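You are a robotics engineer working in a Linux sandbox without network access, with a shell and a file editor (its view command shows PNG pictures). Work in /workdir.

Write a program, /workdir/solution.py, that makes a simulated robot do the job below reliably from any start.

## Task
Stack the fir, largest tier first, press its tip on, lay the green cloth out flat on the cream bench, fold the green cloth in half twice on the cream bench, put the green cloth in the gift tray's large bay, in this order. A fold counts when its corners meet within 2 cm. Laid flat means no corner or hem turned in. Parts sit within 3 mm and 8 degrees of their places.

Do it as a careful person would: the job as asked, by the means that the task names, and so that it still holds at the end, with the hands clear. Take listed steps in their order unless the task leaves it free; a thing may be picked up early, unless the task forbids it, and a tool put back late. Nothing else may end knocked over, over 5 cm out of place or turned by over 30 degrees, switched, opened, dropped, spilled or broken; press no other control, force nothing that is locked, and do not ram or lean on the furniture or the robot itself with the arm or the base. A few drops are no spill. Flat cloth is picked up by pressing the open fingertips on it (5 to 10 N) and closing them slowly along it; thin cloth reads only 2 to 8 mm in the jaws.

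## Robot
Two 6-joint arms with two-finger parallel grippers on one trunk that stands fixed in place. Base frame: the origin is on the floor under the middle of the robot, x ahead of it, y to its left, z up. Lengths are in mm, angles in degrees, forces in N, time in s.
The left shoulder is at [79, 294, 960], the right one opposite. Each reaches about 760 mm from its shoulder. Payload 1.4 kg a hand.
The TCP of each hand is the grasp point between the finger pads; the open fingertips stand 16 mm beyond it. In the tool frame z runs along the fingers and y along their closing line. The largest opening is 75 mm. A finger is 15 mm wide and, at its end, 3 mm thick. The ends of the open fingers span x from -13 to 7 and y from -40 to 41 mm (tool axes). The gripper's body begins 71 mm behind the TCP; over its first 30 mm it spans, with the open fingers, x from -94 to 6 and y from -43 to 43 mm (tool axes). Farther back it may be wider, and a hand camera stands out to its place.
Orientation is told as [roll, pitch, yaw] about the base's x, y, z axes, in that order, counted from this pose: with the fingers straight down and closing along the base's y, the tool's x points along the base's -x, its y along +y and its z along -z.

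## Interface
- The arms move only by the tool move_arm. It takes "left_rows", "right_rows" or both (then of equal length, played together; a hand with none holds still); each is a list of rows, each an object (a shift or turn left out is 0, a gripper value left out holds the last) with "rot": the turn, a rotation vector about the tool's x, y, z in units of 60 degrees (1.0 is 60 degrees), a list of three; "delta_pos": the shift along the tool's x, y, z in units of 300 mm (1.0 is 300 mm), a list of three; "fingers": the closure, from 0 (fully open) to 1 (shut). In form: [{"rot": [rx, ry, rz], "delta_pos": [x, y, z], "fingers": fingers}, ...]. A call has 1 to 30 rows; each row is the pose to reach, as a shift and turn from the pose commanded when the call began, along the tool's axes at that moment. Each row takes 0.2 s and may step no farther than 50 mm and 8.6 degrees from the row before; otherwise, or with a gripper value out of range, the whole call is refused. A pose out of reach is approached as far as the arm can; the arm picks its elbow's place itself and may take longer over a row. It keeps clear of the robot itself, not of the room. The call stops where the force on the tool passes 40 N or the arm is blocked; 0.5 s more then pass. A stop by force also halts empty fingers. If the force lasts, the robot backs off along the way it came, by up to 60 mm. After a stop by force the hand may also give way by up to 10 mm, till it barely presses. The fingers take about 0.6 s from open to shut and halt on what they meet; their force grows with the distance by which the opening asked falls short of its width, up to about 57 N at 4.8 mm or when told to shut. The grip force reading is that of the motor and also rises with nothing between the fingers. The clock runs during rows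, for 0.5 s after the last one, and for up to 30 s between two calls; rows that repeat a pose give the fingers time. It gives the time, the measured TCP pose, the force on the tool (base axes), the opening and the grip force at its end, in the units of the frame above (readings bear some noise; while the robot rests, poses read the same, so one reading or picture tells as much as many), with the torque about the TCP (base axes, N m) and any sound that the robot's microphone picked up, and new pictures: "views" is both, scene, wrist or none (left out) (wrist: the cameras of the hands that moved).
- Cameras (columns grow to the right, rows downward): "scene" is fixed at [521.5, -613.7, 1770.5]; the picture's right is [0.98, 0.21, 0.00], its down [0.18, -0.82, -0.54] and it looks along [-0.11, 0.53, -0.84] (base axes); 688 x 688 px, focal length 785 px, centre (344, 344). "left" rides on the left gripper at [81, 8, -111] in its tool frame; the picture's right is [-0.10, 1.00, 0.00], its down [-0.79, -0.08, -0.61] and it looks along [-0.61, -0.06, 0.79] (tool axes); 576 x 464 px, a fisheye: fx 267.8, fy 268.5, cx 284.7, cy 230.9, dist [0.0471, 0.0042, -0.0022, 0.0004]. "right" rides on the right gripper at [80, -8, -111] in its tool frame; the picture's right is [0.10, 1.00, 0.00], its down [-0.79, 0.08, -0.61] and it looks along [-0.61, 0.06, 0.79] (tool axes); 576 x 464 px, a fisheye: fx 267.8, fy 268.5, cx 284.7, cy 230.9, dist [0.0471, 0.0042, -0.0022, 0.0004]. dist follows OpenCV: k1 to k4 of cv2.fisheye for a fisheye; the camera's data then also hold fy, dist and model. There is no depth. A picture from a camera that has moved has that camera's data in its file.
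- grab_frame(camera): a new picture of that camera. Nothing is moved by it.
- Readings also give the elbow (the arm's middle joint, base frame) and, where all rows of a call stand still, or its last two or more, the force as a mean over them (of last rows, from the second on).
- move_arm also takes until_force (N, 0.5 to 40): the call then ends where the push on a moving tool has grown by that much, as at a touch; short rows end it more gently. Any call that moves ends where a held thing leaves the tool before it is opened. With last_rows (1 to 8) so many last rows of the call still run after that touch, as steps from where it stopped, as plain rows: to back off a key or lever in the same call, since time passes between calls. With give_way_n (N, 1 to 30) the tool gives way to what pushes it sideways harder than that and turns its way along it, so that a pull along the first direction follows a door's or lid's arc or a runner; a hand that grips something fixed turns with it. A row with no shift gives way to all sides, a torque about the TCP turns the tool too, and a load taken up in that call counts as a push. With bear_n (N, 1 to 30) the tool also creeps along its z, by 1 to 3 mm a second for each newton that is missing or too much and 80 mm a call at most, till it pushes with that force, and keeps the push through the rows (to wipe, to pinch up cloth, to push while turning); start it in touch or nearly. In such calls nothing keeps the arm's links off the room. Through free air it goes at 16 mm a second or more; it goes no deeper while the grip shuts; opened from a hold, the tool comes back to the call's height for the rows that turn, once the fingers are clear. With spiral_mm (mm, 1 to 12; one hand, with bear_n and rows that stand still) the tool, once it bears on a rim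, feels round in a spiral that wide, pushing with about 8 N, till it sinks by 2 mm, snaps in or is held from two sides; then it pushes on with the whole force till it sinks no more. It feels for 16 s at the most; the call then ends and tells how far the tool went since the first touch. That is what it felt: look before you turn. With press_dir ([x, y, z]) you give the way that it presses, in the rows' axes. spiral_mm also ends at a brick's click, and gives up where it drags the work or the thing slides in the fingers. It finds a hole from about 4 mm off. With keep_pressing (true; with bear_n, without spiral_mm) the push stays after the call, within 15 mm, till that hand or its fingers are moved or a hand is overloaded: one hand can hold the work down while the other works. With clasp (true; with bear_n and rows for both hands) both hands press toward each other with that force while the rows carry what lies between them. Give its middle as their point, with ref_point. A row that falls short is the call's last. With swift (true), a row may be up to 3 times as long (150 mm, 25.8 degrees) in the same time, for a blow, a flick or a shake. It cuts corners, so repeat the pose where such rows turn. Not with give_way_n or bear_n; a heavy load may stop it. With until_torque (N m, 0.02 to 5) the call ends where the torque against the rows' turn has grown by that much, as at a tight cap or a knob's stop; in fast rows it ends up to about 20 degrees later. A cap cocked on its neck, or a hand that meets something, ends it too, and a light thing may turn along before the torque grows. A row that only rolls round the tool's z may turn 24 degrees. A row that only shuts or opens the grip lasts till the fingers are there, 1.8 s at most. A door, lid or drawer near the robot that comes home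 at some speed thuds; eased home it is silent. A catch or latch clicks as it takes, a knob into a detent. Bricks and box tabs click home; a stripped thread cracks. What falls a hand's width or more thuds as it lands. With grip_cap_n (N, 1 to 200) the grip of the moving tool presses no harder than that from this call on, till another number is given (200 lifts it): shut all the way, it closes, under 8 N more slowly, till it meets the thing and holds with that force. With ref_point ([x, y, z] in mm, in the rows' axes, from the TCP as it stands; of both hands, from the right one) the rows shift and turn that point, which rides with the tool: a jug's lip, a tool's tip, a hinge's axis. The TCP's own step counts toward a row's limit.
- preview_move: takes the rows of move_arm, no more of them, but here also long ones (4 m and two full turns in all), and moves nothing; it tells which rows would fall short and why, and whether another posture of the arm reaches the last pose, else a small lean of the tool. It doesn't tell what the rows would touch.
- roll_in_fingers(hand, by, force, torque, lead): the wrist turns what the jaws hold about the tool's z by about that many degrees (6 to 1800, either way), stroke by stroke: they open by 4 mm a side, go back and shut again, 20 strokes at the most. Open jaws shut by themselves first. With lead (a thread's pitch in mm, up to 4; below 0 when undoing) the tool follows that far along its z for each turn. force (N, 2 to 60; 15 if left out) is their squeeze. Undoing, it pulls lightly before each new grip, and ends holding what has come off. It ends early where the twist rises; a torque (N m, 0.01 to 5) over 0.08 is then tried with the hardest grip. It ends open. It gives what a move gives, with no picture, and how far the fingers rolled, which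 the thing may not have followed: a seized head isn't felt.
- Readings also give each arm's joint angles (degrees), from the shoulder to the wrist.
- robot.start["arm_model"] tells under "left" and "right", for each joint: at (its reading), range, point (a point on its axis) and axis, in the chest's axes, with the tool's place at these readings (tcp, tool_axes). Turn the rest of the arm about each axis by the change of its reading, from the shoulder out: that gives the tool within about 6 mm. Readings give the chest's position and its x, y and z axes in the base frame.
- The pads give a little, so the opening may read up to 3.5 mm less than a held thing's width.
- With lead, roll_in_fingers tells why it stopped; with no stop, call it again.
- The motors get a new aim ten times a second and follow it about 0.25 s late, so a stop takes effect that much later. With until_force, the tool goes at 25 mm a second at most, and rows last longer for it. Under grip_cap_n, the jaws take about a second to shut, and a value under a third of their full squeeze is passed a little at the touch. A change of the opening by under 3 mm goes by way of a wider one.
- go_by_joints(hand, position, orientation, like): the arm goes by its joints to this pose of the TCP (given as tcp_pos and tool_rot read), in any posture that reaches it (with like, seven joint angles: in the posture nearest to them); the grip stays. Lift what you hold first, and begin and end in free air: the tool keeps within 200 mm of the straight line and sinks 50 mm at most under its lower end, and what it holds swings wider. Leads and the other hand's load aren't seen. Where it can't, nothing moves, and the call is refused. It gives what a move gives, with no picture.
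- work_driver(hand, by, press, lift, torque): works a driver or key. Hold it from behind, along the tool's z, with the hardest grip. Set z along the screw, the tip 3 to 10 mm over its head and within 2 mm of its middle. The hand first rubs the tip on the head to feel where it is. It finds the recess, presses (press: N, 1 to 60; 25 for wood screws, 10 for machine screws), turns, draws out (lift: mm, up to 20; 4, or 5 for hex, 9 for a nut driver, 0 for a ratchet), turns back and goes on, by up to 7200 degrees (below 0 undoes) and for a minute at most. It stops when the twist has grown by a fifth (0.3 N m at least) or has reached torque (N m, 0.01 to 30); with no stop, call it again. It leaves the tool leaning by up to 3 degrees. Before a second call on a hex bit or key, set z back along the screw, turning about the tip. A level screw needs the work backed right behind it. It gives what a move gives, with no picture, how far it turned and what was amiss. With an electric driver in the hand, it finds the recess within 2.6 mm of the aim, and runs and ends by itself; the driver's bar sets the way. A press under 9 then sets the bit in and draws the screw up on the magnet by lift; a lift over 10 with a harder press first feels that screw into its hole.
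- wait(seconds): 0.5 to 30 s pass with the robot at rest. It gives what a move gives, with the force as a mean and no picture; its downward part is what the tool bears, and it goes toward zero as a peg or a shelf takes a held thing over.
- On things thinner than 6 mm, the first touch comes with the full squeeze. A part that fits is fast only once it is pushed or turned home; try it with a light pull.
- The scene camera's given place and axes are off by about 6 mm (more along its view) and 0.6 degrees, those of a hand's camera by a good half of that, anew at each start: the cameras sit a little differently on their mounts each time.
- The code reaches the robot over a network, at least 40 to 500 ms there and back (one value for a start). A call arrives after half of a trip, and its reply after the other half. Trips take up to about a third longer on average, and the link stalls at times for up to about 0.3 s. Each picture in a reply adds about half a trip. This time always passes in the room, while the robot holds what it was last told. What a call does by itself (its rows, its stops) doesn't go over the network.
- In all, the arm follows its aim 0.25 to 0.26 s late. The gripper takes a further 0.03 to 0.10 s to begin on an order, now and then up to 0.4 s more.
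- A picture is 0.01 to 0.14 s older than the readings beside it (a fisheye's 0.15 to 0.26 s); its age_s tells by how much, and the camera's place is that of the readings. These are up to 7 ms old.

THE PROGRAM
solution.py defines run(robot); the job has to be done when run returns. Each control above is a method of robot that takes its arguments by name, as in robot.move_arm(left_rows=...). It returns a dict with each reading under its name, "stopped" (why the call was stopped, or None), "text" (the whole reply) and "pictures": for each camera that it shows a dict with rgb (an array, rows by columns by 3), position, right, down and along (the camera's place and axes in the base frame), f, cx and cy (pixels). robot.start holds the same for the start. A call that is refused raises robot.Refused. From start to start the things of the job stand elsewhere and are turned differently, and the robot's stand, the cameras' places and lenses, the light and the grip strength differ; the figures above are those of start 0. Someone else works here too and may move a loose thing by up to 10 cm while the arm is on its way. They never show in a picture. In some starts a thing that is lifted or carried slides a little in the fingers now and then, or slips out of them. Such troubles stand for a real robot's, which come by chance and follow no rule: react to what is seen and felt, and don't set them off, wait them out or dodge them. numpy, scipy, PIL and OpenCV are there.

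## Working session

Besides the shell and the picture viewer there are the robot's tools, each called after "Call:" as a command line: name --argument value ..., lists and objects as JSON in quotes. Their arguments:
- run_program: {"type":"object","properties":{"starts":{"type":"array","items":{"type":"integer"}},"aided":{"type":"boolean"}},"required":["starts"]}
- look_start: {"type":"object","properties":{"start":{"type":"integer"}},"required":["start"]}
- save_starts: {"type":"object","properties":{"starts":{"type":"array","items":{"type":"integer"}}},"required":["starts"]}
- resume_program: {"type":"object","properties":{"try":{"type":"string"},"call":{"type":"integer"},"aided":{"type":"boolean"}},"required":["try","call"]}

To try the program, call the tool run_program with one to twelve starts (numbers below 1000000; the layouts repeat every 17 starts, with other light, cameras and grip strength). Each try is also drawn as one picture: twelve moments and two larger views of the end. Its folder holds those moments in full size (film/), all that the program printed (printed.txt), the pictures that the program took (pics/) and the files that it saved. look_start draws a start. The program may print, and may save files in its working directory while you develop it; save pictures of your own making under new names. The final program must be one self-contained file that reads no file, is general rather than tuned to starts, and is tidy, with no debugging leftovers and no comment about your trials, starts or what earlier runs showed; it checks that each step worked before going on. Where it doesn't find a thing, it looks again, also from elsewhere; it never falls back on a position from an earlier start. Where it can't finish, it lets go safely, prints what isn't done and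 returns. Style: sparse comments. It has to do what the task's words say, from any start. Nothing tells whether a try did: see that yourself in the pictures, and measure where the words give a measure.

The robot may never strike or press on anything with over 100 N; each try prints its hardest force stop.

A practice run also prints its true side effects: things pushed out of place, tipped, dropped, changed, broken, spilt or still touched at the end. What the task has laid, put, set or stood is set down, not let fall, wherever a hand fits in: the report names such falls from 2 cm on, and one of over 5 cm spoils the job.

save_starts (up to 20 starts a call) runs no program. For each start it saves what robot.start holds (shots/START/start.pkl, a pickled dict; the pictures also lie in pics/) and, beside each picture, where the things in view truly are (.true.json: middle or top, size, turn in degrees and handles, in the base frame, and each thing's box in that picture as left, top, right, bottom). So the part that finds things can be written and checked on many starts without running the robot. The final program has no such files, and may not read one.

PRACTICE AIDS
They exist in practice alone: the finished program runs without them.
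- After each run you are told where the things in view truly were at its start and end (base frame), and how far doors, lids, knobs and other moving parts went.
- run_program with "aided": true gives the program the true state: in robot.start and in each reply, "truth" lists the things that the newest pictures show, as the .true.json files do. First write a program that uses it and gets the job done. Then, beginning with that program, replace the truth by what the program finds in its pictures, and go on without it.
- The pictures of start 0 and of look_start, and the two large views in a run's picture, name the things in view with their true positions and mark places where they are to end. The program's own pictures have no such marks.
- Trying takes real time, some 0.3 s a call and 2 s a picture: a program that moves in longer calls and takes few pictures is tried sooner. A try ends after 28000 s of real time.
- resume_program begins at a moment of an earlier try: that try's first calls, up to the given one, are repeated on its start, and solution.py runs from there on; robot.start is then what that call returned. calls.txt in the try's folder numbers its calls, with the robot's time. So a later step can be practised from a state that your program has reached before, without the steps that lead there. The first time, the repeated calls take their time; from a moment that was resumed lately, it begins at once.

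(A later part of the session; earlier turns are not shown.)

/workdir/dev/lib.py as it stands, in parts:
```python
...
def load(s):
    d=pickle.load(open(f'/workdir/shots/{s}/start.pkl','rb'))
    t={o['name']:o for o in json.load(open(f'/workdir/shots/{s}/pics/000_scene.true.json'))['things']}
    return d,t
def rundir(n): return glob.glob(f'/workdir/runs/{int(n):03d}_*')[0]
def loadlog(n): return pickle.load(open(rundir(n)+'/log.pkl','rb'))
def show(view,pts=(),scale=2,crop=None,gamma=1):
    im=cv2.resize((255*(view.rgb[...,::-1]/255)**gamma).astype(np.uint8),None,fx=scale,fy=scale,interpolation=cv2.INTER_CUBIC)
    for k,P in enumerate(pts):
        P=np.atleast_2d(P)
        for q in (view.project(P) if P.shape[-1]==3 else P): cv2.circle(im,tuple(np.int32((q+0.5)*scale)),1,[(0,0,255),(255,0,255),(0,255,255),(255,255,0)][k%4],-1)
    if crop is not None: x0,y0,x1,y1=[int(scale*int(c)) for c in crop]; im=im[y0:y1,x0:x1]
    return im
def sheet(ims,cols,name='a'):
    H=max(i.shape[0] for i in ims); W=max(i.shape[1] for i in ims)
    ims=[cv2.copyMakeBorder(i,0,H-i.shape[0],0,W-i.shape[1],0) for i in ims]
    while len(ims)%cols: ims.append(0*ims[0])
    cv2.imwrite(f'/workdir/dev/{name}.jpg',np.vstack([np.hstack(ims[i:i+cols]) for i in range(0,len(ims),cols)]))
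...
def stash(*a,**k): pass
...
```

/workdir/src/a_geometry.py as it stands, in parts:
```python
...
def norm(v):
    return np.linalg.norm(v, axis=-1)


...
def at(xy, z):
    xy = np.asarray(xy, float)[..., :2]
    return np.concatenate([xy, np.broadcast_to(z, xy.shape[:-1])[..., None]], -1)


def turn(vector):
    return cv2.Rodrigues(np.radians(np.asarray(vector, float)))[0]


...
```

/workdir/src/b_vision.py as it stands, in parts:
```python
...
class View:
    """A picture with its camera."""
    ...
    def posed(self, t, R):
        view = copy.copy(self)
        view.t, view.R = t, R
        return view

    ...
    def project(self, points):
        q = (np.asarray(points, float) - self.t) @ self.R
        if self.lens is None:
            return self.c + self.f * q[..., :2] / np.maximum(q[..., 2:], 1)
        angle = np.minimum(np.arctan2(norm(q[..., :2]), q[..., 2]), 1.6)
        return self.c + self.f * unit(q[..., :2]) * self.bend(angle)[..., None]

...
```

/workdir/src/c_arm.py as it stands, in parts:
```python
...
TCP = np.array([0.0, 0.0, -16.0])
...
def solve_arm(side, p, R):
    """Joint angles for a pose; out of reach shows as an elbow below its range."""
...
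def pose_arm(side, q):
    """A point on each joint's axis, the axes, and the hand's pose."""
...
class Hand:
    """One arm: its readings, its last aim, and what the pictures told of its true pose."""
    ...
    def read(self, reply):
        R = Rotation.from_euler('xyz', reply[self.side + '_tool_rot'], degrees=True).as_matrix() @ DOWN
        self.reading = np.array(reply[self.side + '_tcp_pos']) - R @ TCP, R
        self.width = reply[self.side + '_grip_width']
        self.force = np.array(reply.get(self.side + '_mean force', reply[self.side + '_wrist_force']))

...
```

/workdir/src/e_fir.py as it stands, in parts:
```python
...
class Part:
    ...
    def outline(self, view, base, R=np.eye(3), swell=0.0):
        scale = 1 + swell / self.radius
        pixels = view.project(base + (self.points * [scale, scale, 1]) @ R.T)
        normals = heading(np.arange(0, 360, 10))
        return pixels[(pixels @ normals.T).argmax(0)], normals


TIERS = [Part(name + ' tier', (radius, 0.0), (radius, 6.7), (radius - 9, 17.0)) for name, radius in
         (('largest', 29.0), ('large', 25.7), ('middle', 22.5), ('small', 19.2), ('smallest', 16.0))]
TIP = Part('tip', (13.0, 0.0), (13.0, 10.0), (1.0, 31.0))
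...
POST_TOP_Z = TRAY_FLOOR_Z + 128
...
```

```bash
cd /workdir; d=$(ls -d runs/* | tail -1); echo $d; head -c 9000 $d/say.txt
```

```text
runs/006_start0
  . 1 l t 1.5 n 4 [358.9 299.6 985.3] e [-1.1 -0.4 0.3] F [1.3 0.8 0.5] w 75.0 
  . 2 r t 3.8 n 8 [198.2 -464.5 984.9] e [-0. 0.2 -0.1] F [-1.7 1.7 -1.7] w 75.0 
room [502.7 51.4 0.3] [429.5 -244.3 0.3]
   spots [([604.1, -58.7], 19.0), ([450.7, -78.4], 12.4), ([391.6, -87.1], 15.6), ([522.6, -25.2], 25.7), ([266.6, 8.5], 28.9), ([354.3, 54.0], 22.3)]
survey [314.1 -194.7] {'largest tier': array([266.6, 8.5]), 'large tier': array([522.6, -25.2]), 'middle tier': array([354.3, 54. ]), 'small tier': array([604.1, -58.7]), 'smallest tier': array([391.6, -87.1]), 'tip': array([450.7, -78.4])}
  . 4 r t 10.2 n 10 [411.9 -199.6 1009.9] e [-0.8 0.4 -0.1] F [1.1 0.8 1. ] w 75.0 
   glance right 150 / 154 twist [0. 0. 0. 0. 0. 0.] x [-5.7 -3.4 0.9 2.1 1.1 -5.4] sd [16.5 16.7 15.7] [1.4 0.8 0.8]
  . 5 r t 12.8 n 7 [373.4 -139.5 929.8] e [0.7 0.5 -0.2] F [0.3 0.7 -0.3] w 75.0 
   glance right 162 / 164 twist [-7.2 -4.4 0.9 1.7 1.8 -5.3] x [-0.2 -4.7 -1.5 -0.3 0.6 -0.2] sd [4.8 4.2 3.8] [0.5 0.4 0.5]
pick largest tier right [266.6 8.5] [0. 21. 106.2]
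  . 6 r t 15.8 n 11 [268.8 8.4 788.5] e [1.5 2.2 1.7] F [-0.4 0. -0.2] w 75.0 
   glance right 11 / 14 twist [-3. -15. 1.4 -0. -0.1 -5.9] x [0.2 -1. -0.6 -0.2 0. -0.2] sd [6.8 7.3 6.7] [2.2 5.9 6.1]
   spots [([358.1, 59.2], 22.9), ([306.3, -23.9], 29.7)]
   route lack -0.5
  . 7 r t 21.7 n 21 [198.2 -464.5 985.6] e [0.1 0.2 0.7] F [0.6 0.1 0. ] w 75.0 
   spots [([604.1, -58.7], 19.0), ([450.7, -78.4], 12.4), ([391.6, -87.1], 15.6), ([522.6, -25.2], 25.7), ([316.7, -38.5], 28.9), ([354.3, 54.0], 22.3)]
survey [314.1 -194.7] {'largest tier': array([316.7, -38.5]), 'large tier': array([522.6, -25.2]), 'middle tier': array([354.3, 54. ]), 'small tier': array([604.1, -58.7]), 'smallest tier': array([391.6, -87.1]), 'tip': array([450.7, -78.4])}
pick largest tier right [316.7 -38.5] [0. 21. 125.5]
  . 9 r t 29.4 n 28 [317.9 -40.4 786.1] e [-0.2 0. -0.7] F [-0.2 -1.4 0.3] w 75.0 
   glance right 41 / 41 twist [-3.3 -16.8 -0.1 0.6 0.2 -5.7] x [0.1 -2.3 -2.6 -0. 0.1 -0.2] sd [6. 7.2 6. ] [0.9 0.6 1.6]
   spots [([317.0, -38.9], 29.2), ([392.2, -88.1], 15.6), ([450.3, -78.5], 12.4)]
  . 10 r t 30.5 n 1 [318.3 -42.3 778.4] e [-0. -1.4 0.6] F [-0.9 -0.7 1.7] w 75.0 
  . 11 r t 31.9 n 4 [318.5 -41.6 748.5] e [0.2 -0.8 0.7] F [-0.6 -0.3 0.4] w 75.0 
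  . 12 r t 33.0 n 3 [318.8 -41.8 744.5] e [0.4 -1. 5.4] F [-1.9 -0.3 7.8] w 75.0 
  . 13 r t 34.0 n 2 [318.9 -42.1 745. ] e [0.6 -1.3 2.6] F [0.7 3.8 4.6] w 75.0 
  . 14 r t 35.2 n 2 [318. -42.9 744.8] e [-0.3 -2.1 2.4] F [-1.5 1. 3.5] w 60.9 
  . 15 r t 36.9 n 2 [318.9 -43.6 744.9] e [0.6 -2.8 2.6] F [-1.3 -0.4 2.8] w 56.3 
  . 16 r t 38.2 n 3 [319.9 -40.6 786.1] e [1.5 0.2 -0.6] F [1.6 0.9 -0.9] w 56.3 
  . 17 r t 40.4 n 7 [318.7 -164.6 884.6] e [0.5 -0.7 -2.1] F [1. 1.1 -1.7] w 56.3 
   glance right 134 / 137 twist [-8. -13.5 0.1 -0.1 -0.1 -6.2] x [1.8 0.8 0.2 0.1 -0.6 0.1] sd [3. 2.9 2.6] [0.5 0.8 0.7]
   held [-5.2 -0. -0.2] [-0.3 -2.2 -3.7] 0.9166666666666666
   post top [313.6 -195.4] from [314.1 -194.7] 0.3 1.0 -0.38
  . 18 r t 42.3 n 5 [311.8 -198.4 884.7] e [-1.5 -0.4 0.2] F [0.8 1.3 -0.4] w 56.3 
   glance right 154 / 158 twist [-7.1 -12.6 0.4 -0.1 -0.7 -6.1] x [0.6 1.5 0. 0.2 -0.1 0.1] sd [1.7 1.6 1.4] [0.5 0.5 0.6]
   off [0.9 -1.2] by model [1. -1.]
  . 19 r t 43.6 n 2 [313.2 -197.7 884.6] e [-1.4 0.2 0. ] F [-0.6 -1.3 -0.9] w 56.3 
   glance right 155 / 157 twist [-6.6 -11.2 0.5 0.1 -0.8 -6. ] x [0.1 0.1 0.1 0. -0. -0. ] sd [1. 0.9 0.8] [0.4 0.5 0.5]
   off [0. -0.5] by model [0.1 -0.5]
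  . 20 r t 45.5 n 6 [314.7 -198.7 873.9] e [0. -0.8 1.2] F [-0.3 0.5 0.6] w 56.3 
  . 21 r t 49.2 n 15 [313.5 -199.9 783. ] e [0.2 -1.9 5.5] F [-1. 2.6 8.2] w 56.3 
  . 22 r t 50.5 n 2 [314.5 -199.4 780.3] e [1.2 -1.4 2.8] F [-0.6 0.7 3. ] w 75.0 
  . 23 r t 52.7 n 8 [314.2 -198.8 914.4] e [0.9 -0.7 0.9] F [-0.6 0. -0.6] w 75.0 
pick large tier right [522.6 -25.2] [0. 21. 140.7]
  . 24 r t 55.7 n 11 [524.4 -28. 789.9] e [0.1 -1.4 3.1] F [0.3 -0.5 0.3] w 75.0 
   glance right 58 / 62 twist [-2.3 -18.4 -2.4 1.6 0.4 -5.5] x [-1.2 -0.2 -1.9 -0.1 0.2 -0.1] sd [4.5 5.1 5.6] [0.8 0.6 1.6]
   spots [([521.8, -25.4], 25.9), ([604.1, -59.3], 19.1)]
  . 25 r t 57.7 n 1 [523.9 -28. 780.2] e [0.3 -1.2 2.4] F [-0.5 -0.6 0.7] w 71.1 
  . 26 r t 59.1 n 4 [523.1 -28. 748.5] e [-0.4 -1.2 0.7] F [-1.4 -0.7 0.3] w 71.1 
  . 27 r t 60.3 n 3 [523.8 -29.4 744.6] e [0.2 -2.6 5.5] F [-1.9 -1.1 5. ] w 70.8 
  . 28 r t 61.3 n 2 [523.9 -29.1 745.1] e [0.4 -2.3 2.6] F [-2.9 -3.1 0.9] w 71.1 
  . 29 r t 62.5 n 2 [524.8 -28.1 745.3] e [1.2 -1.3 2.8] F [-2.6 -1.9 1.5] w 53.9 
  . 30 r t 64.2 n 2 [525.6 -27.6 745.4] e [1.9 -0.7 2.9] F [-1.1 -0.8 2.4] w 49.9 
  . 31 r t 65.4 n 3 [523.8 -28.4 786.7] e [0.3 -1.5 -0.2] F [-0.7 0.5 -1. ] w 49.9 
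  . 32 r t 68.1 n 10 [318.6 -167.5 886.8] e [1.4 -0.2 -0. ] F [-1.8 -2.4 -0.2] w 49.9 
   glance right 140 / 145 twist [-6.3 -12.2 0.4 -0.1 -0.7 -6.1] x [1.2 0.3 -0.3 0. -0.3 0.2] sd [0.9 0.9 0.8] [0.4 0.5 0.5]
   held [-4.7 0. 0.1] [-0.9 -2.6 -3.9] 0.8888888888888888
   post top [314.4 -195.9] from [313.6 -195.4] 0.3 1.0 -0.71
  . 33 r t 69.8 n 5 [315.1 -197.6 883.2] e [0.3 0. -1.5] F [1. 1.4 -0.3] w 49.9 
   glance right 158 / 164 twist [-6.5 -11.3 0.5 0.1 -0.9 -5.9] x [0.2 -0. -0.1 0. -0. -0. ] sd [0.8 0.8 0.6] [0.3 0.4 0.4]
   off [-0.5 0. ] by model [-0.4 0. ]
  . 34 r t 71.8 n 6 [315.3 -197.4 873.3] e [0.5 0.3 0.6] F [-1. -1. 0.3] w 49.9 
  . 35 r t 74.7 n 11 [314.6 -198.4 800.1] e [-0.2 -0.9 5.4] F [-0.7 3. 10.4] w 49.9 
  . 36 r t 76.0 n 2 [315.1 -199.1 796.9] e [0.4 -1.5 2.2] F [-0.6 0.6 2.5] w 71.1 
  . 37 r t 78.2 n 8 [315.4 -198. 913.8] e [0.6 -0.4 0.1] F [1.1 1.5 0.4] w 71.1 
pick middle tier right [354.3 54. ] [0. 21. 130.3]
  . 38 r t 81.2 n 10 [354.3 53.3 786.8] e [-1.5 1.1 -0. ] F [-1.2 -3.8 0.5] w 75.0 
   glance right 30 / 31 twist [-2.3 -19. -3.3 0.5 0.3 -5.9] x [-0.4 -0.6 -2. -0.3 0. 0. ] sd [3.3 3.6 3.7] [1.4 1.7 1.1]
   spots [([354.9, 53.1], 22.3)]
  . 39 r t 82.7 n 1 [355.9 52.1 779.1] e [-0.5 0.7 1.2] F [0.6 1.2 0. ] w 64.9 
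  . 40 r t 84.1 n 4 [355.5 50.7 749.3] e [-0.9 -0.7 1.4] F [0. -1. 0.6] w 64.9 
  . 41 r t 85.3 n 3 [356.1 50.5 743.8] e [-0.3 -0.9 5.4] F [-3.4 -1.7 4.7] w 64.9 
  . 42 r t 86.3 n 2 [356.2 50.4 744.2] e [-0.2 -1. 3.4] F [-2.4 -1.5 3.5] w 64.9 
  . 43 r t 87.5 n 2 [356.6 50. 744.3] e [0.2 -1.4 3.5] F [-1.4 1.6 3.4] w 48.0 
  . 44 r t 88.7 n 2 [358.7 49.5 744.5] e [2.3 -1.9 3.8] F [-1. -0.3 2.5] w 42.2 
  . 45 r t 89.9 n 3 [358.4 50.3 785.8] e [1.9 -1. -1. ] F [-0.6 -1.6 -1.3] w 42.2 
  . 46 r t 92.5 n 10 [319.9 -172.6 885.1] e [2.3 -0.7 -1.7] F [1.5 1.1 -0.5] w 42.2 
   glance right 155 / 161 twist [-5.8 -12. 0.3 -0.1 -0.9 -6. ] x [-0.2 -0.2 0.1 -0. 0. -0.1] sd [0.8 0.8 0.7] [0.3 0.4 0.4]
   held [-5.5 0. -0.3] [-1.1 -3.9 -5.5] 0.9166666666666666
   post top [314.1 -196.2] from [314.4 -195.9] 0.3 1.0 -0.39
  . 47 r t 94.3 n 5 [314.5 -196.8 885.8] e [-0. 0.7 -0.5] F [1.5 1.5 -0.2] w 42.2 
   glance right 166 / 170 twist [-6.4 -11.3 0.5 0. -0.9 -6. ] x [-0. -0.1 0. -0. 0. 0. ] sd [0.8 0.7 0.6] [0.3 0.3 0.4]
   off [0. -0.6] by model [0. -0.6]
  . 48 r t 96.2 n 6 [316. -197. 874.6] e [1.4 0.5 0.3] F [-0.5 -0.2 0.3] w 42.2 
  . 49 r t 99.1 n 11 [315.1 -198.3 817.5] e [0.5 -0.8 4.2] F [0.8 2.6 5.4] w 42.2 
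  . 50 r t 100.4 n 2 [315.3 -197.9 814.6] e [0.7 -0.4 1.3] F [0.4 1.1 1.3] w 65.1 
  . 51 r t 102.5 n 8 [317. -197.5 914.9] e [2.4 -0. -0.3] F [-0.9 0.4 0.4] w 65.1 
fetch small tier right 28 [548.5 -60.6]
pick small tier right [604.1 -59.3] [-0. -28. 23.9]
  . 52 r t 106.5 n 13 [605.2 -59.6 790.2] e [-0.9 -1.2 2.9] F [3.6 2.1 -0.4] w 75.0 
   glance right 43 / 44 twist [-3.6 -9.7 -1.7 2.7 2.4 -4.6] x [-2.6 0.4 -3.6 -0.1 0.5 0.1] sd [4.6 5.2 5.8] [1.7 0.4 1.5]
   spots [([604.7, -59.5], 19.0)]
  . 53 r t 108.1 n 1 [605.8 -58.8 780.6] e [-0.9 -0.2 2.3] F [-0.6 0.1 0.7] w 58.1 
  . 54 r t 109.5 n 4 [607.3 -58.3 749.7] e [0.5 0.3 1.4] F [-0.5 0.4 0.3] w 58.1 
  . 55 r t 110.7 n 3 [606.9 -58.2 743.1] e [0.2 0.3 4.2] F [1.5 -0.3 5.5] w 58.1 
  . 56 r t 111.9 n 2 [607.5 -57.3 742.8] e [0.7 1.2 3.8] F [1.6 0.8 5.3] w 41.1 
  . 57 r t 113.1 n 2 [607.8 -56.1 743.1] e [1. 2.4 4.1] F [-0.4 -0.3 4.2] w 35.9 
  . 58 r t 114.4 n 4 [606.7 -57.8 785.5] e [-0.1 0.8 -1.8] F [-0.7 0. -2.1] w 35.9 
  . 59 r t 115.7 n 3 [550.4 -59.7 783. ] e [-0. -0.2 -1.3] F [3.3 1.9 0. ] w 35.9 
  . 60 r t 117.1 n 4 [551.2 -59.7 749.5] e [0.8 -0.2 1.2] F [-0.4 -0.8 0. ] w 35.9 
  . 61 r t 118.3 n 3 [553.1 -58.7 744. ] e [2.6 0.8 5. ] F [-3.4 -1.3 5.9] w 35.9 
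  . 62 r t 119.2 n 2 [553.4 -59.2 744.7] e [2.9 0.4 3.6] F [0.4 0.1 3.4] w 35.9 
  . 63 r t 120.4 n 2 [554.3 -61. 744.7] e [3.8 -1.4 3.6] F [1.6 -0.2 3.4] w 58.7 
  . 64 r t 121.7 n 3 [551.7 -61.5 786.2] e [1.2 -1.9 -1.2] F [1.4 0.4 -0.5] w 59.0 
pick small tier right [548.5 -60.6] [0. 21. 136.1]
  . 65 r t 126.1 n 18 [550.5 -63.4 787.6] e [0.3 -1.2 0.8] F [2.8 3.2 -0.5] w 74.8 
   glance right 67 / 71 twist [-4.3 -17.9 -4.1 1.5 0.5 -5.5] x [-0.1 0.1 0.1 -0. 0.1 -0. ] sd [1.4 1.5 2. ] [0.5 0.4 1.3]
```

```bash
cd /workdir; d=$(ls -d runs/* | tail -1); tail -c +9000 $d/say.txt | cut -c1-260 | grep -v glance
```

```text
]
   spots [([546.7, -59.2], 19.3)]
  . 66 r t 127.8 n 1 [550.1 -60.8 779.5] e [1.7 -0. 1.6] F [-2.2 -2.2 0.8] w 59.0 
  . 67 r t 129.2 n 4 [550.3 -61.2 749.4] e [1.9 -0.5 1.6] F [-1. -0.3 -0.4] w 59.0 
  . 68 r t 130.4 n 3 [551. -62.9 744.5] e [2.5 -2.2 6.3] F [-0.4 0.9 6.1] w 58.7 
  . 69 r t 131.4 n 2 [551. -62.3 745.1] e [2.5 -1.5 3.6] F [0.9 2.1 3.1] w 58.7 
  . 70 r t 132.6 n 2 [551.6 -61.3 745. ] e [3.2 -0.5 3.5] F [-2.1 -1.5 1.5] w 41.8 
  . 71 r t 133.8 n 2 [552.3 -61.1 745.2] e [3.9 -0.4 3.8] F [-1.1 -0.7 2.3] w 36.7 
  . 72 r t 135.0 n 3 [548.9 -61.6 784.7] e [0.5 -0.7 -2. ] F [3.3 2.4 -1.1] w 36.7 
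  . 73 r t 138.0 n 11 [318.3 -176.9 887.1] e [1.3 -1.3 0.3] F [2.7 1.7 -0.7] w 36.7 
   held [-5.7 0. -0.3] [-0.7 -1.8 -7.4] 0.8611111111111112
   post top [313.9 -196. ] from [314.1 -196.2] 0.3 1.0 -0.3
  . 74 r t 139.7 n 4 [313.1 -199.9 887.1] e [-0.7 -0.4 -1. ] F [1.7 1.9 -0.8] w 36.7 
   off [1. 0.2] by model [0.8 0.3]
  . 75 r t 140.8 n 2 [313.9 -198.6 887.9] e [-0.9 0.6 -0.2] F [-1.3 -1.1 -0.6] w 36.7 
   off [-0. -1.1] by model [-0.1 -1. ]
  . 76 r t 141.9 n 2 [314.2 -200.3 887.4] e [-0.5 0. -0.7] F [1. 0.1 -0.1] w 36.7 
   off [-0.4 0.6] by model [-0.4 0.7]
  . 77 r t 143.1 n 2 [314.4 -199.4 887.8] e [0.2 0.3 -0.4] F [-1. -0.6 -0.3] w 36.7 
  . 78 r t 144.9 n 6 [314.5 -199.2 876.1] e [0.3 0.6 -0.2] F [-0.1 -0.4 0.5] w 36.7 
  . 79 r t 147.0 n 7 [313.6 -199.4 834.8] e [-0.3 0.1 2.6] F [0.1 1. 4.4] w 36.7 
  . 80 r t 148.3 n 2 [313. -200.1 832.4] e [-0.8 -0.5 0.2] F [-0.4 -0.1 1.7] w 58.7 
  . 81 r t 149.9 n 5 [315.1 -200.3 916. ] e [1.3 -0.7 -1.1] F [-0.8 -0.1 -0.7] w 58.7 
pick smallest tier right [392.2 -88.1] [0. 21. 122.5]
  . 82 r t 152.9 n 10 [394.6 -91.2 788.6] e [1.1 -1.2 1.8] F [0.3 -0.8 1.1] w 74.8 
   spots [([391.6, -87.4], 15.7), ([450.6, -78.4], 12.5)]
  . 83 r t 154.6 n 1 [393.7 -89.8 778.5] e [0.8 -0.4 0.6] F [1. 1.3 -0.5] w 51.7 
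  . 84 r t 156.0 n 4 [392.7 -89.2 747.5] e [-0.2 0.3 -0.3] F [0.4 -0.7 0.7] w 51.7 
  . 85 r t 157.2 n 3 [393.9 -90.6 744.7] e [1. -1.2 4.6] F [-1.6 1.8 6.6] w 51.7 
  . 86 r t 158.2 n 2 [394. -90.4 745.4] e [1.1 -1. 1.8] F [0.5 0.9 2.6] w 51.7 
  . 87 r t 159.4 n 2 [394.6 -90. 745.5] e [1.7 -0.5 2. ] F [0.3 1.9 2.1] w 34.8 
  . 88 r t 160.6 n 2 [395.1 -89.7 745.5] e [2.2 -0.2 2. ] F [-1.2 -1.1 1.4] w 29.9 
  . 89 r t 161.8 n 3 [394.4 -90.2 786. ] e [1.5 -0.8 -0.8] F [-1.6 -2.3 0.2] w 29.9 
  . 90 r t 164.0 n 7 [316. -176.1 885.8] e [-0.4 0.9 -1. ] F [-0.5 -0.2 -0.2] w 29.9 
   held [-4.1 0. 0.3] [-1.3 0.1 -8.9] 0.8888888888888888
   post top [314.8 -196.8] from [313.9 -196. ] 0.3 1.0 -0.64
  . 91 r t 165.5 n 4 [315. -199.7 888.2] e [-0.6 0.9 -1.5] F [0.8 0.4 -0.3] w 29.9 
   off [0.4 -0.6] by model [0.5 -0.9]
  . 92 r t 166.7 n 2 [316. -200.1 888.6] e [-0.1 1.2 -1.1] F [0. -0.4 -0.7] w 29.9 
   off [-0.3 -0.6] by model [-0.4 -0.5]
  . 93 r t 168.6 n 6 [315.8 -200.2 878. ] e [-0.3 1.1 0.3] F [-0.2 0.1 0.5] w 29.9 
  . 94 r t 170.9 n 7 [315.6 -199.8 851.9] e [-0. 0.8 1.2] F [-0.2 0.2 0.9] w 29.9 
  . 95 r t 172.2 n 2 [315.6 -199.9 850.8] e [-0. 0.8 0.1] F [-1.3 -0.7 0.3] w 51.9 
  . 96 r t 173.8 n 5 [315.1 -201. 916.1] e [-0.5 -0.4 -2.6] F [0.1 0.4 -1.4] w 51.9 
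pick tip right [450.6 -78.4] [0. 21. 109.6]
  . 97 r t 176.4 n 9 [452.6 -80.9 789.3] e [1.3 -0.4 2.5] F [-1. -0.8 -0.1] w 74.8 
   spots [([451.0, -78.3], 12.6)]
  . 98 r t 177.9 n 1 [452.2 -80. 779.7] e [0.4 0.5 1.9] F [0. 0.8 -0.1] w 46.0 
  . 99 r t 179.3 n 4 [451.4 -80.1 749. ] e [-0.4 0.4 1.2] F [-0.7 -1.4 -0.5] w 46.0 
  . 100 r t 180.6 n 3 [452.3 -81.8 743.2] e [0.5 -1.3 4.6] F [-2.8 -0.5 6.1] w 46.0 
  . 101 r t 181.6 n 2 [452.5 -81.6 743.6] e [0.7 -1.1 3.3] F [-2.6 -1. 3.2] w 46.0 
  . 102 r t 182.7 n 2 [452.3 -81.8 743.6] e [0.4 -1.3 3.3] F [0.8 3.3 5. ] w 28.8 
  . 103 r t 183.9 n 2 [451.8 -82. 743.7] e [0.1 -1.5 3.4] F [-1.7 -0.7 3.7] w 24.6 
  . 104 r t 185.3 n 4 [451.8 -81. 784.8] e [0. -0.5 -2. ] F [-0.1 0.6 -1.1] w 24.6 
  . 105 r t 187.6 n 8 [317.5 -179.7 884.7] e [0.4 1. -2.1] F [0.4 1.1 1. ] w 24.6 
   held [-4.2 -0. 0.3] [-0.1 -5.1 -0.6] 0.4166666666666667
   post top [314.6 -196.7] from [314.8 -196.8] 0.3 0.8333333333333334 0.16
  . 106 r t 189.3 n 4 [312.9 -193.9 880.8] e [-1.3 1.5 -0.7] F [1.5 1.4 -0.8] w 24.6 
   off [1.4 -1.6] by model [1.3 -1.5]
  . 107 r t 190.5 n 2 [314.1 -195.5 880.7] e [-1.4 1.5 -0.8] F [0.5 0.4 -0.4] w 24.6 
   off [0. -0.1] by model [0.1 0. ]
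  . 108 r t 192.5 n 6 [314.4 -202.9 877.1] e [-1. -5.9 7.7] F [-0.6 2.2 9.3] w 24.6 
  . 109 r t 194.9 n 3 [315.6 -201.9 872.3] e [0. 0. 0.] F [-0.4 1.4 7.4] w 24.6 stopped in row 3 (right hand): it sank and bears again, or is held from two sides; the commanded pose is now the measured one {'the right tool went since the first touch': [1.1, 1.
time_s: 194.9
left_tcp_pos: [356.4, 299.5, 1001.2]
left_tool_rot: [-0.1, -7.9, 0.3]
left_wrist_force: [0.3, -0.5, -0.1]
left_mean force: [-0.25, -0.38, -0.11]
left_ft_torque: [-0.01, -0.02, 0.01]
left_grip_width: 75.0
left_gripper_force: 0.0
left_joint angles: [0.0, 7.8, 0.0, 90.6, 73.7, 90.0, 0.3]
left_elbow: [116.2, 299.9, 1222.0]
right_tcp_pos: [322.4, -184.1, 886.3]
right_tool_rot: [1.4, 24.0,
  . 110 r t 197.1 n 7 [314.9 -201.1 866.9] e [0.8 -5.7 7.6] F [0.8 2.1 9.8] w 24.6 {'heard': 'snap'}
  . 111 r t 199.8 n 10 [313.9 -206.8 864.8] e [0. 0. 0.] F [0.6 8.2 23.6] w 24.6 
time_s: 199.8
left_tcp_pos: [356.4, 299.5, 1001.1]
left_tool_rot: [-0.1, -7.9, 0.3]
left_wrist_force: [1.0, -0.2, 0.0]
left_mean force: [0.49, -0.14, 0.38]
left_ft_torque: [0.0, 0.01, 0.06]
left_grip_width: 75.0
left_gripper_force: 0.0
left_joint angles: [0.0, 7.8, 0.0, 90.7, 73.7, 90.0, 0.3]
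left_elbow: [116.2, 299.9, 1222.0]
right_tcp_pos: [320.6, -188.3, 878.7]
right_tool_rot: [0.8, 26.2, 90.0]
  . 112 r t 201.1 n 2 [314. -195.4 845.9] e [0. 11.4 -19.2] F [0.8 2.3 3.9] w 45.8 
  . 113 r t 202.7 n 5 [315. -187. 891.7] e [0.9 8.3 -19. ] F [2. 1.6 -0.8] w 45.8 
cpu 16.534070988
```

View /workdir/runs/006_start0/film.png

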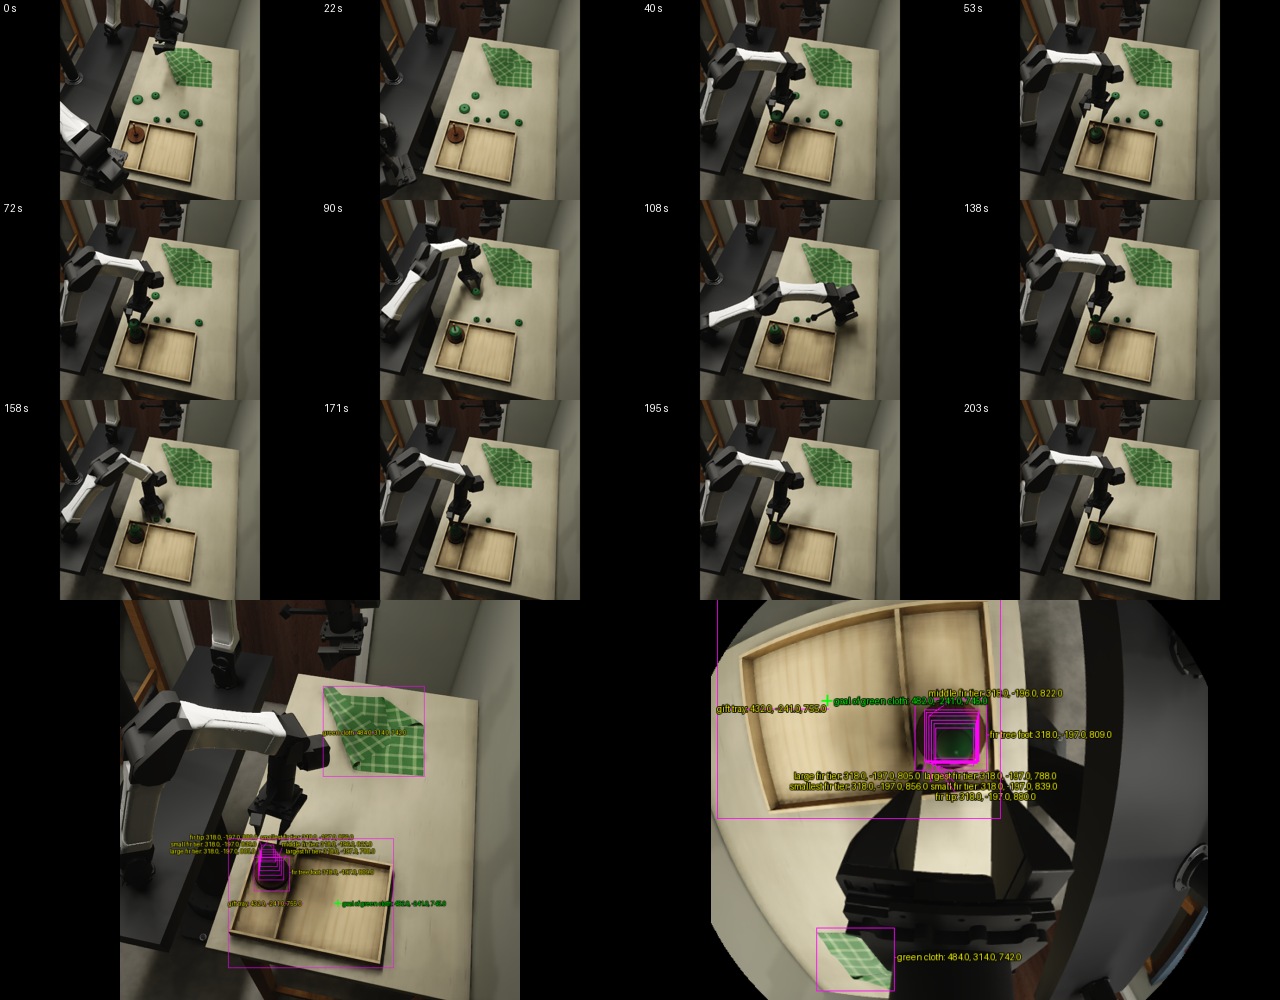

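```bash
cd /workdir/dev; cat >> lib.py <<'E'
def loadstash(n): return pickle.load(open(rundir(n)+'/stash.pkl','rb'))
def stview(log,st,cam=None):
    pics=log[st['call']][2]['pictures']; cam=cam or ('scene' if st.get('hand') is None else min((c for c in pics if c!='scene'),key=lambda c:norm(np.array(pics[c]['position'])-st['t'])))
    v=View(pics[cam]).posed(st['t'],st['R']); v.hand=st.get('hand'); v.blind=np.unpackbits(st['blind'])[:v.blind.size].reshape(v.blind.shape)>0
    return v
E
cat > t2.py <<'E'
from lib import *
log=loadlog(6); ims=[]; parts=iter(TIERS+[TIP]); prev=None
for st in loadstash(6):
    v=stview(log,st); p,R=v.hand; b,ax=st['held']
    if st['tag']=='sight': part=next(parts)
    elif prev!='sight': continue
    prev=st['tag']
    c=v.project(p+R@b)
    ims.append(show(v,[part.outline(v,p+R@b,R@ax)[0][::2],at(st['post'],POST_TOP_Z)],scale=2.4,crop=(c[0]-70,c[1]-85,c[0]+70,c[1]+65),gamma=0.6))
sheet(ims,4)
E
python3 t2.py
```

```text
(no output)
```

View /workdir/dev/a.jpg

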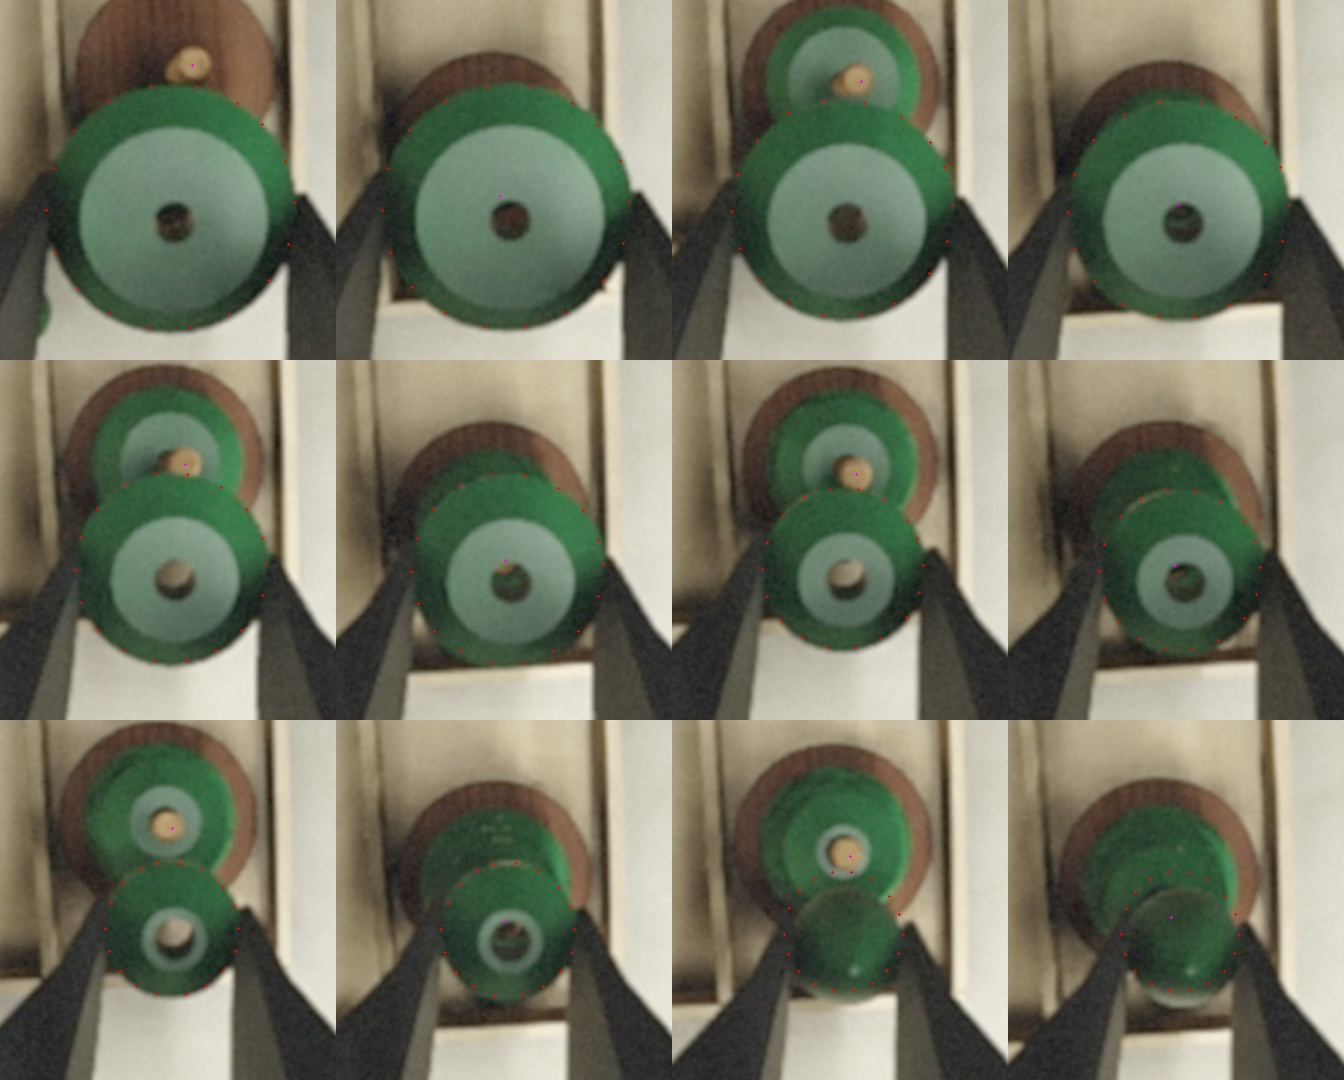

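```bash
cd /workdir/dev; cat > t2.py <<'E'
from lib import *
np.set_printoptions(precision=2)
log=loadlog(6); h=Hand('right',log[0][2]); aim=h.reading; D=[];T=[];T2=[]
for i,(n,kw,r) in enumerate(log[:109]):
    if 'right_rows' not in kw: continue
    row=kw['right_rows'][-1]; p,R=aim; R2=R@turn(60*np.array(row['rot'])); aim=(p+R@TCP+R@np.array(row['delta_pos'])*300-R2@TCP,R2)
    h.read(r); q=solve_arm('right',*h.reading); dq=q-solve_arm('right',*aim)
    pts,ax,(p,R)=pose_arm('right',q); tq=np.array(r['right_ft_torque'])
    tau=np.cross(ax,(p+R@TCP-pts)/1000)@h.force+ax@tq
    D.append(dq);T.append(tau)
D=np.array(D);T=np.array(T)
for j in range(6):
    a=np.polyfit(D[:,j],T[:,j],1); print(j,'Nm/rad',round(a[0]*57.3,1),'off deg',round(-a[1]/a[0],2),'corr',round(np.corrcoef(D[:,j],T[:,j])[0,1],2),'sd deg',D[:,j].std().round(2))
qs=[];ts=[]
for i in (107,108,110,111,112):
    r=log[i][2];h.read(r); q=solve_arm('right',*h.reading);pts,ax,(p,R)=pose_arm('right',q); tq=np.array(r['right_ft_torque'])
    print(i,q,np.cross(ax,(p+R@TCP-pts)/1000)@h.force+ax@tq,h.force,tq)
E
python3 t2.py
```

```text
0 Nm/rad 32.4 off deg -0.16 corr 0.16 sd deg 0.1
1 Nm/rad 67.0 off deg 0.38 corr 0.38 sd deg 0.33
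2 Nm/rad -1.3 off deg -12.39 corr -0.02 sd deg 0.57
3 Nm/rad 18.6 off deg 0.12 corr 0.44 sd deg 0.56
4 Nm/rad -12.0 off deg -0.08 corr -0.59 sd deg 0.36
5 Nm/rad 4.4 off deg -0.16 corr 0.22 sd deg 0.19
107 [ 39.9   25.96  99.49  70.54 105.1  -46.26] [ 0.03  0.08 -0.12 -0.15 -0.01 -0.01] [ 0.5  0.4 -0.4] [-0.03  0.   -0.01]
108 [ 39.81  26.59 100.58  70.08 107.   -46.4 ] [ 0.61 -2.41 -1.53  0.72 -0.42  0.06] [-0.6   2.18  9.32] [-0.02  0.01 -0.03]
110 [ 40.1   27.4  101.75  67.72 107.07 -46.34] [ 0.44 -2.65 -1.91  0.54 -0.56 -0.03] [0.78 2.09 9.84] [ 0.04  0.05 -0.02]
111 [ 40.51  28.07 102.6   67.67 109.06 -46.2 ] [ 2.09 -6.46 -4.88  1.09 -0.96 -0.05] [ 0.58  8.25 23.61] [0.22 0.09 0.  ]
112 [ 40.11  29.15 103.45  63.32 105.43 -45.99] [ 0.53 -1.21 -1.18 -0.06 -0.18 -0.05] [0.76 2.28 3.92] [-0.04 -0.02  0.03]
```

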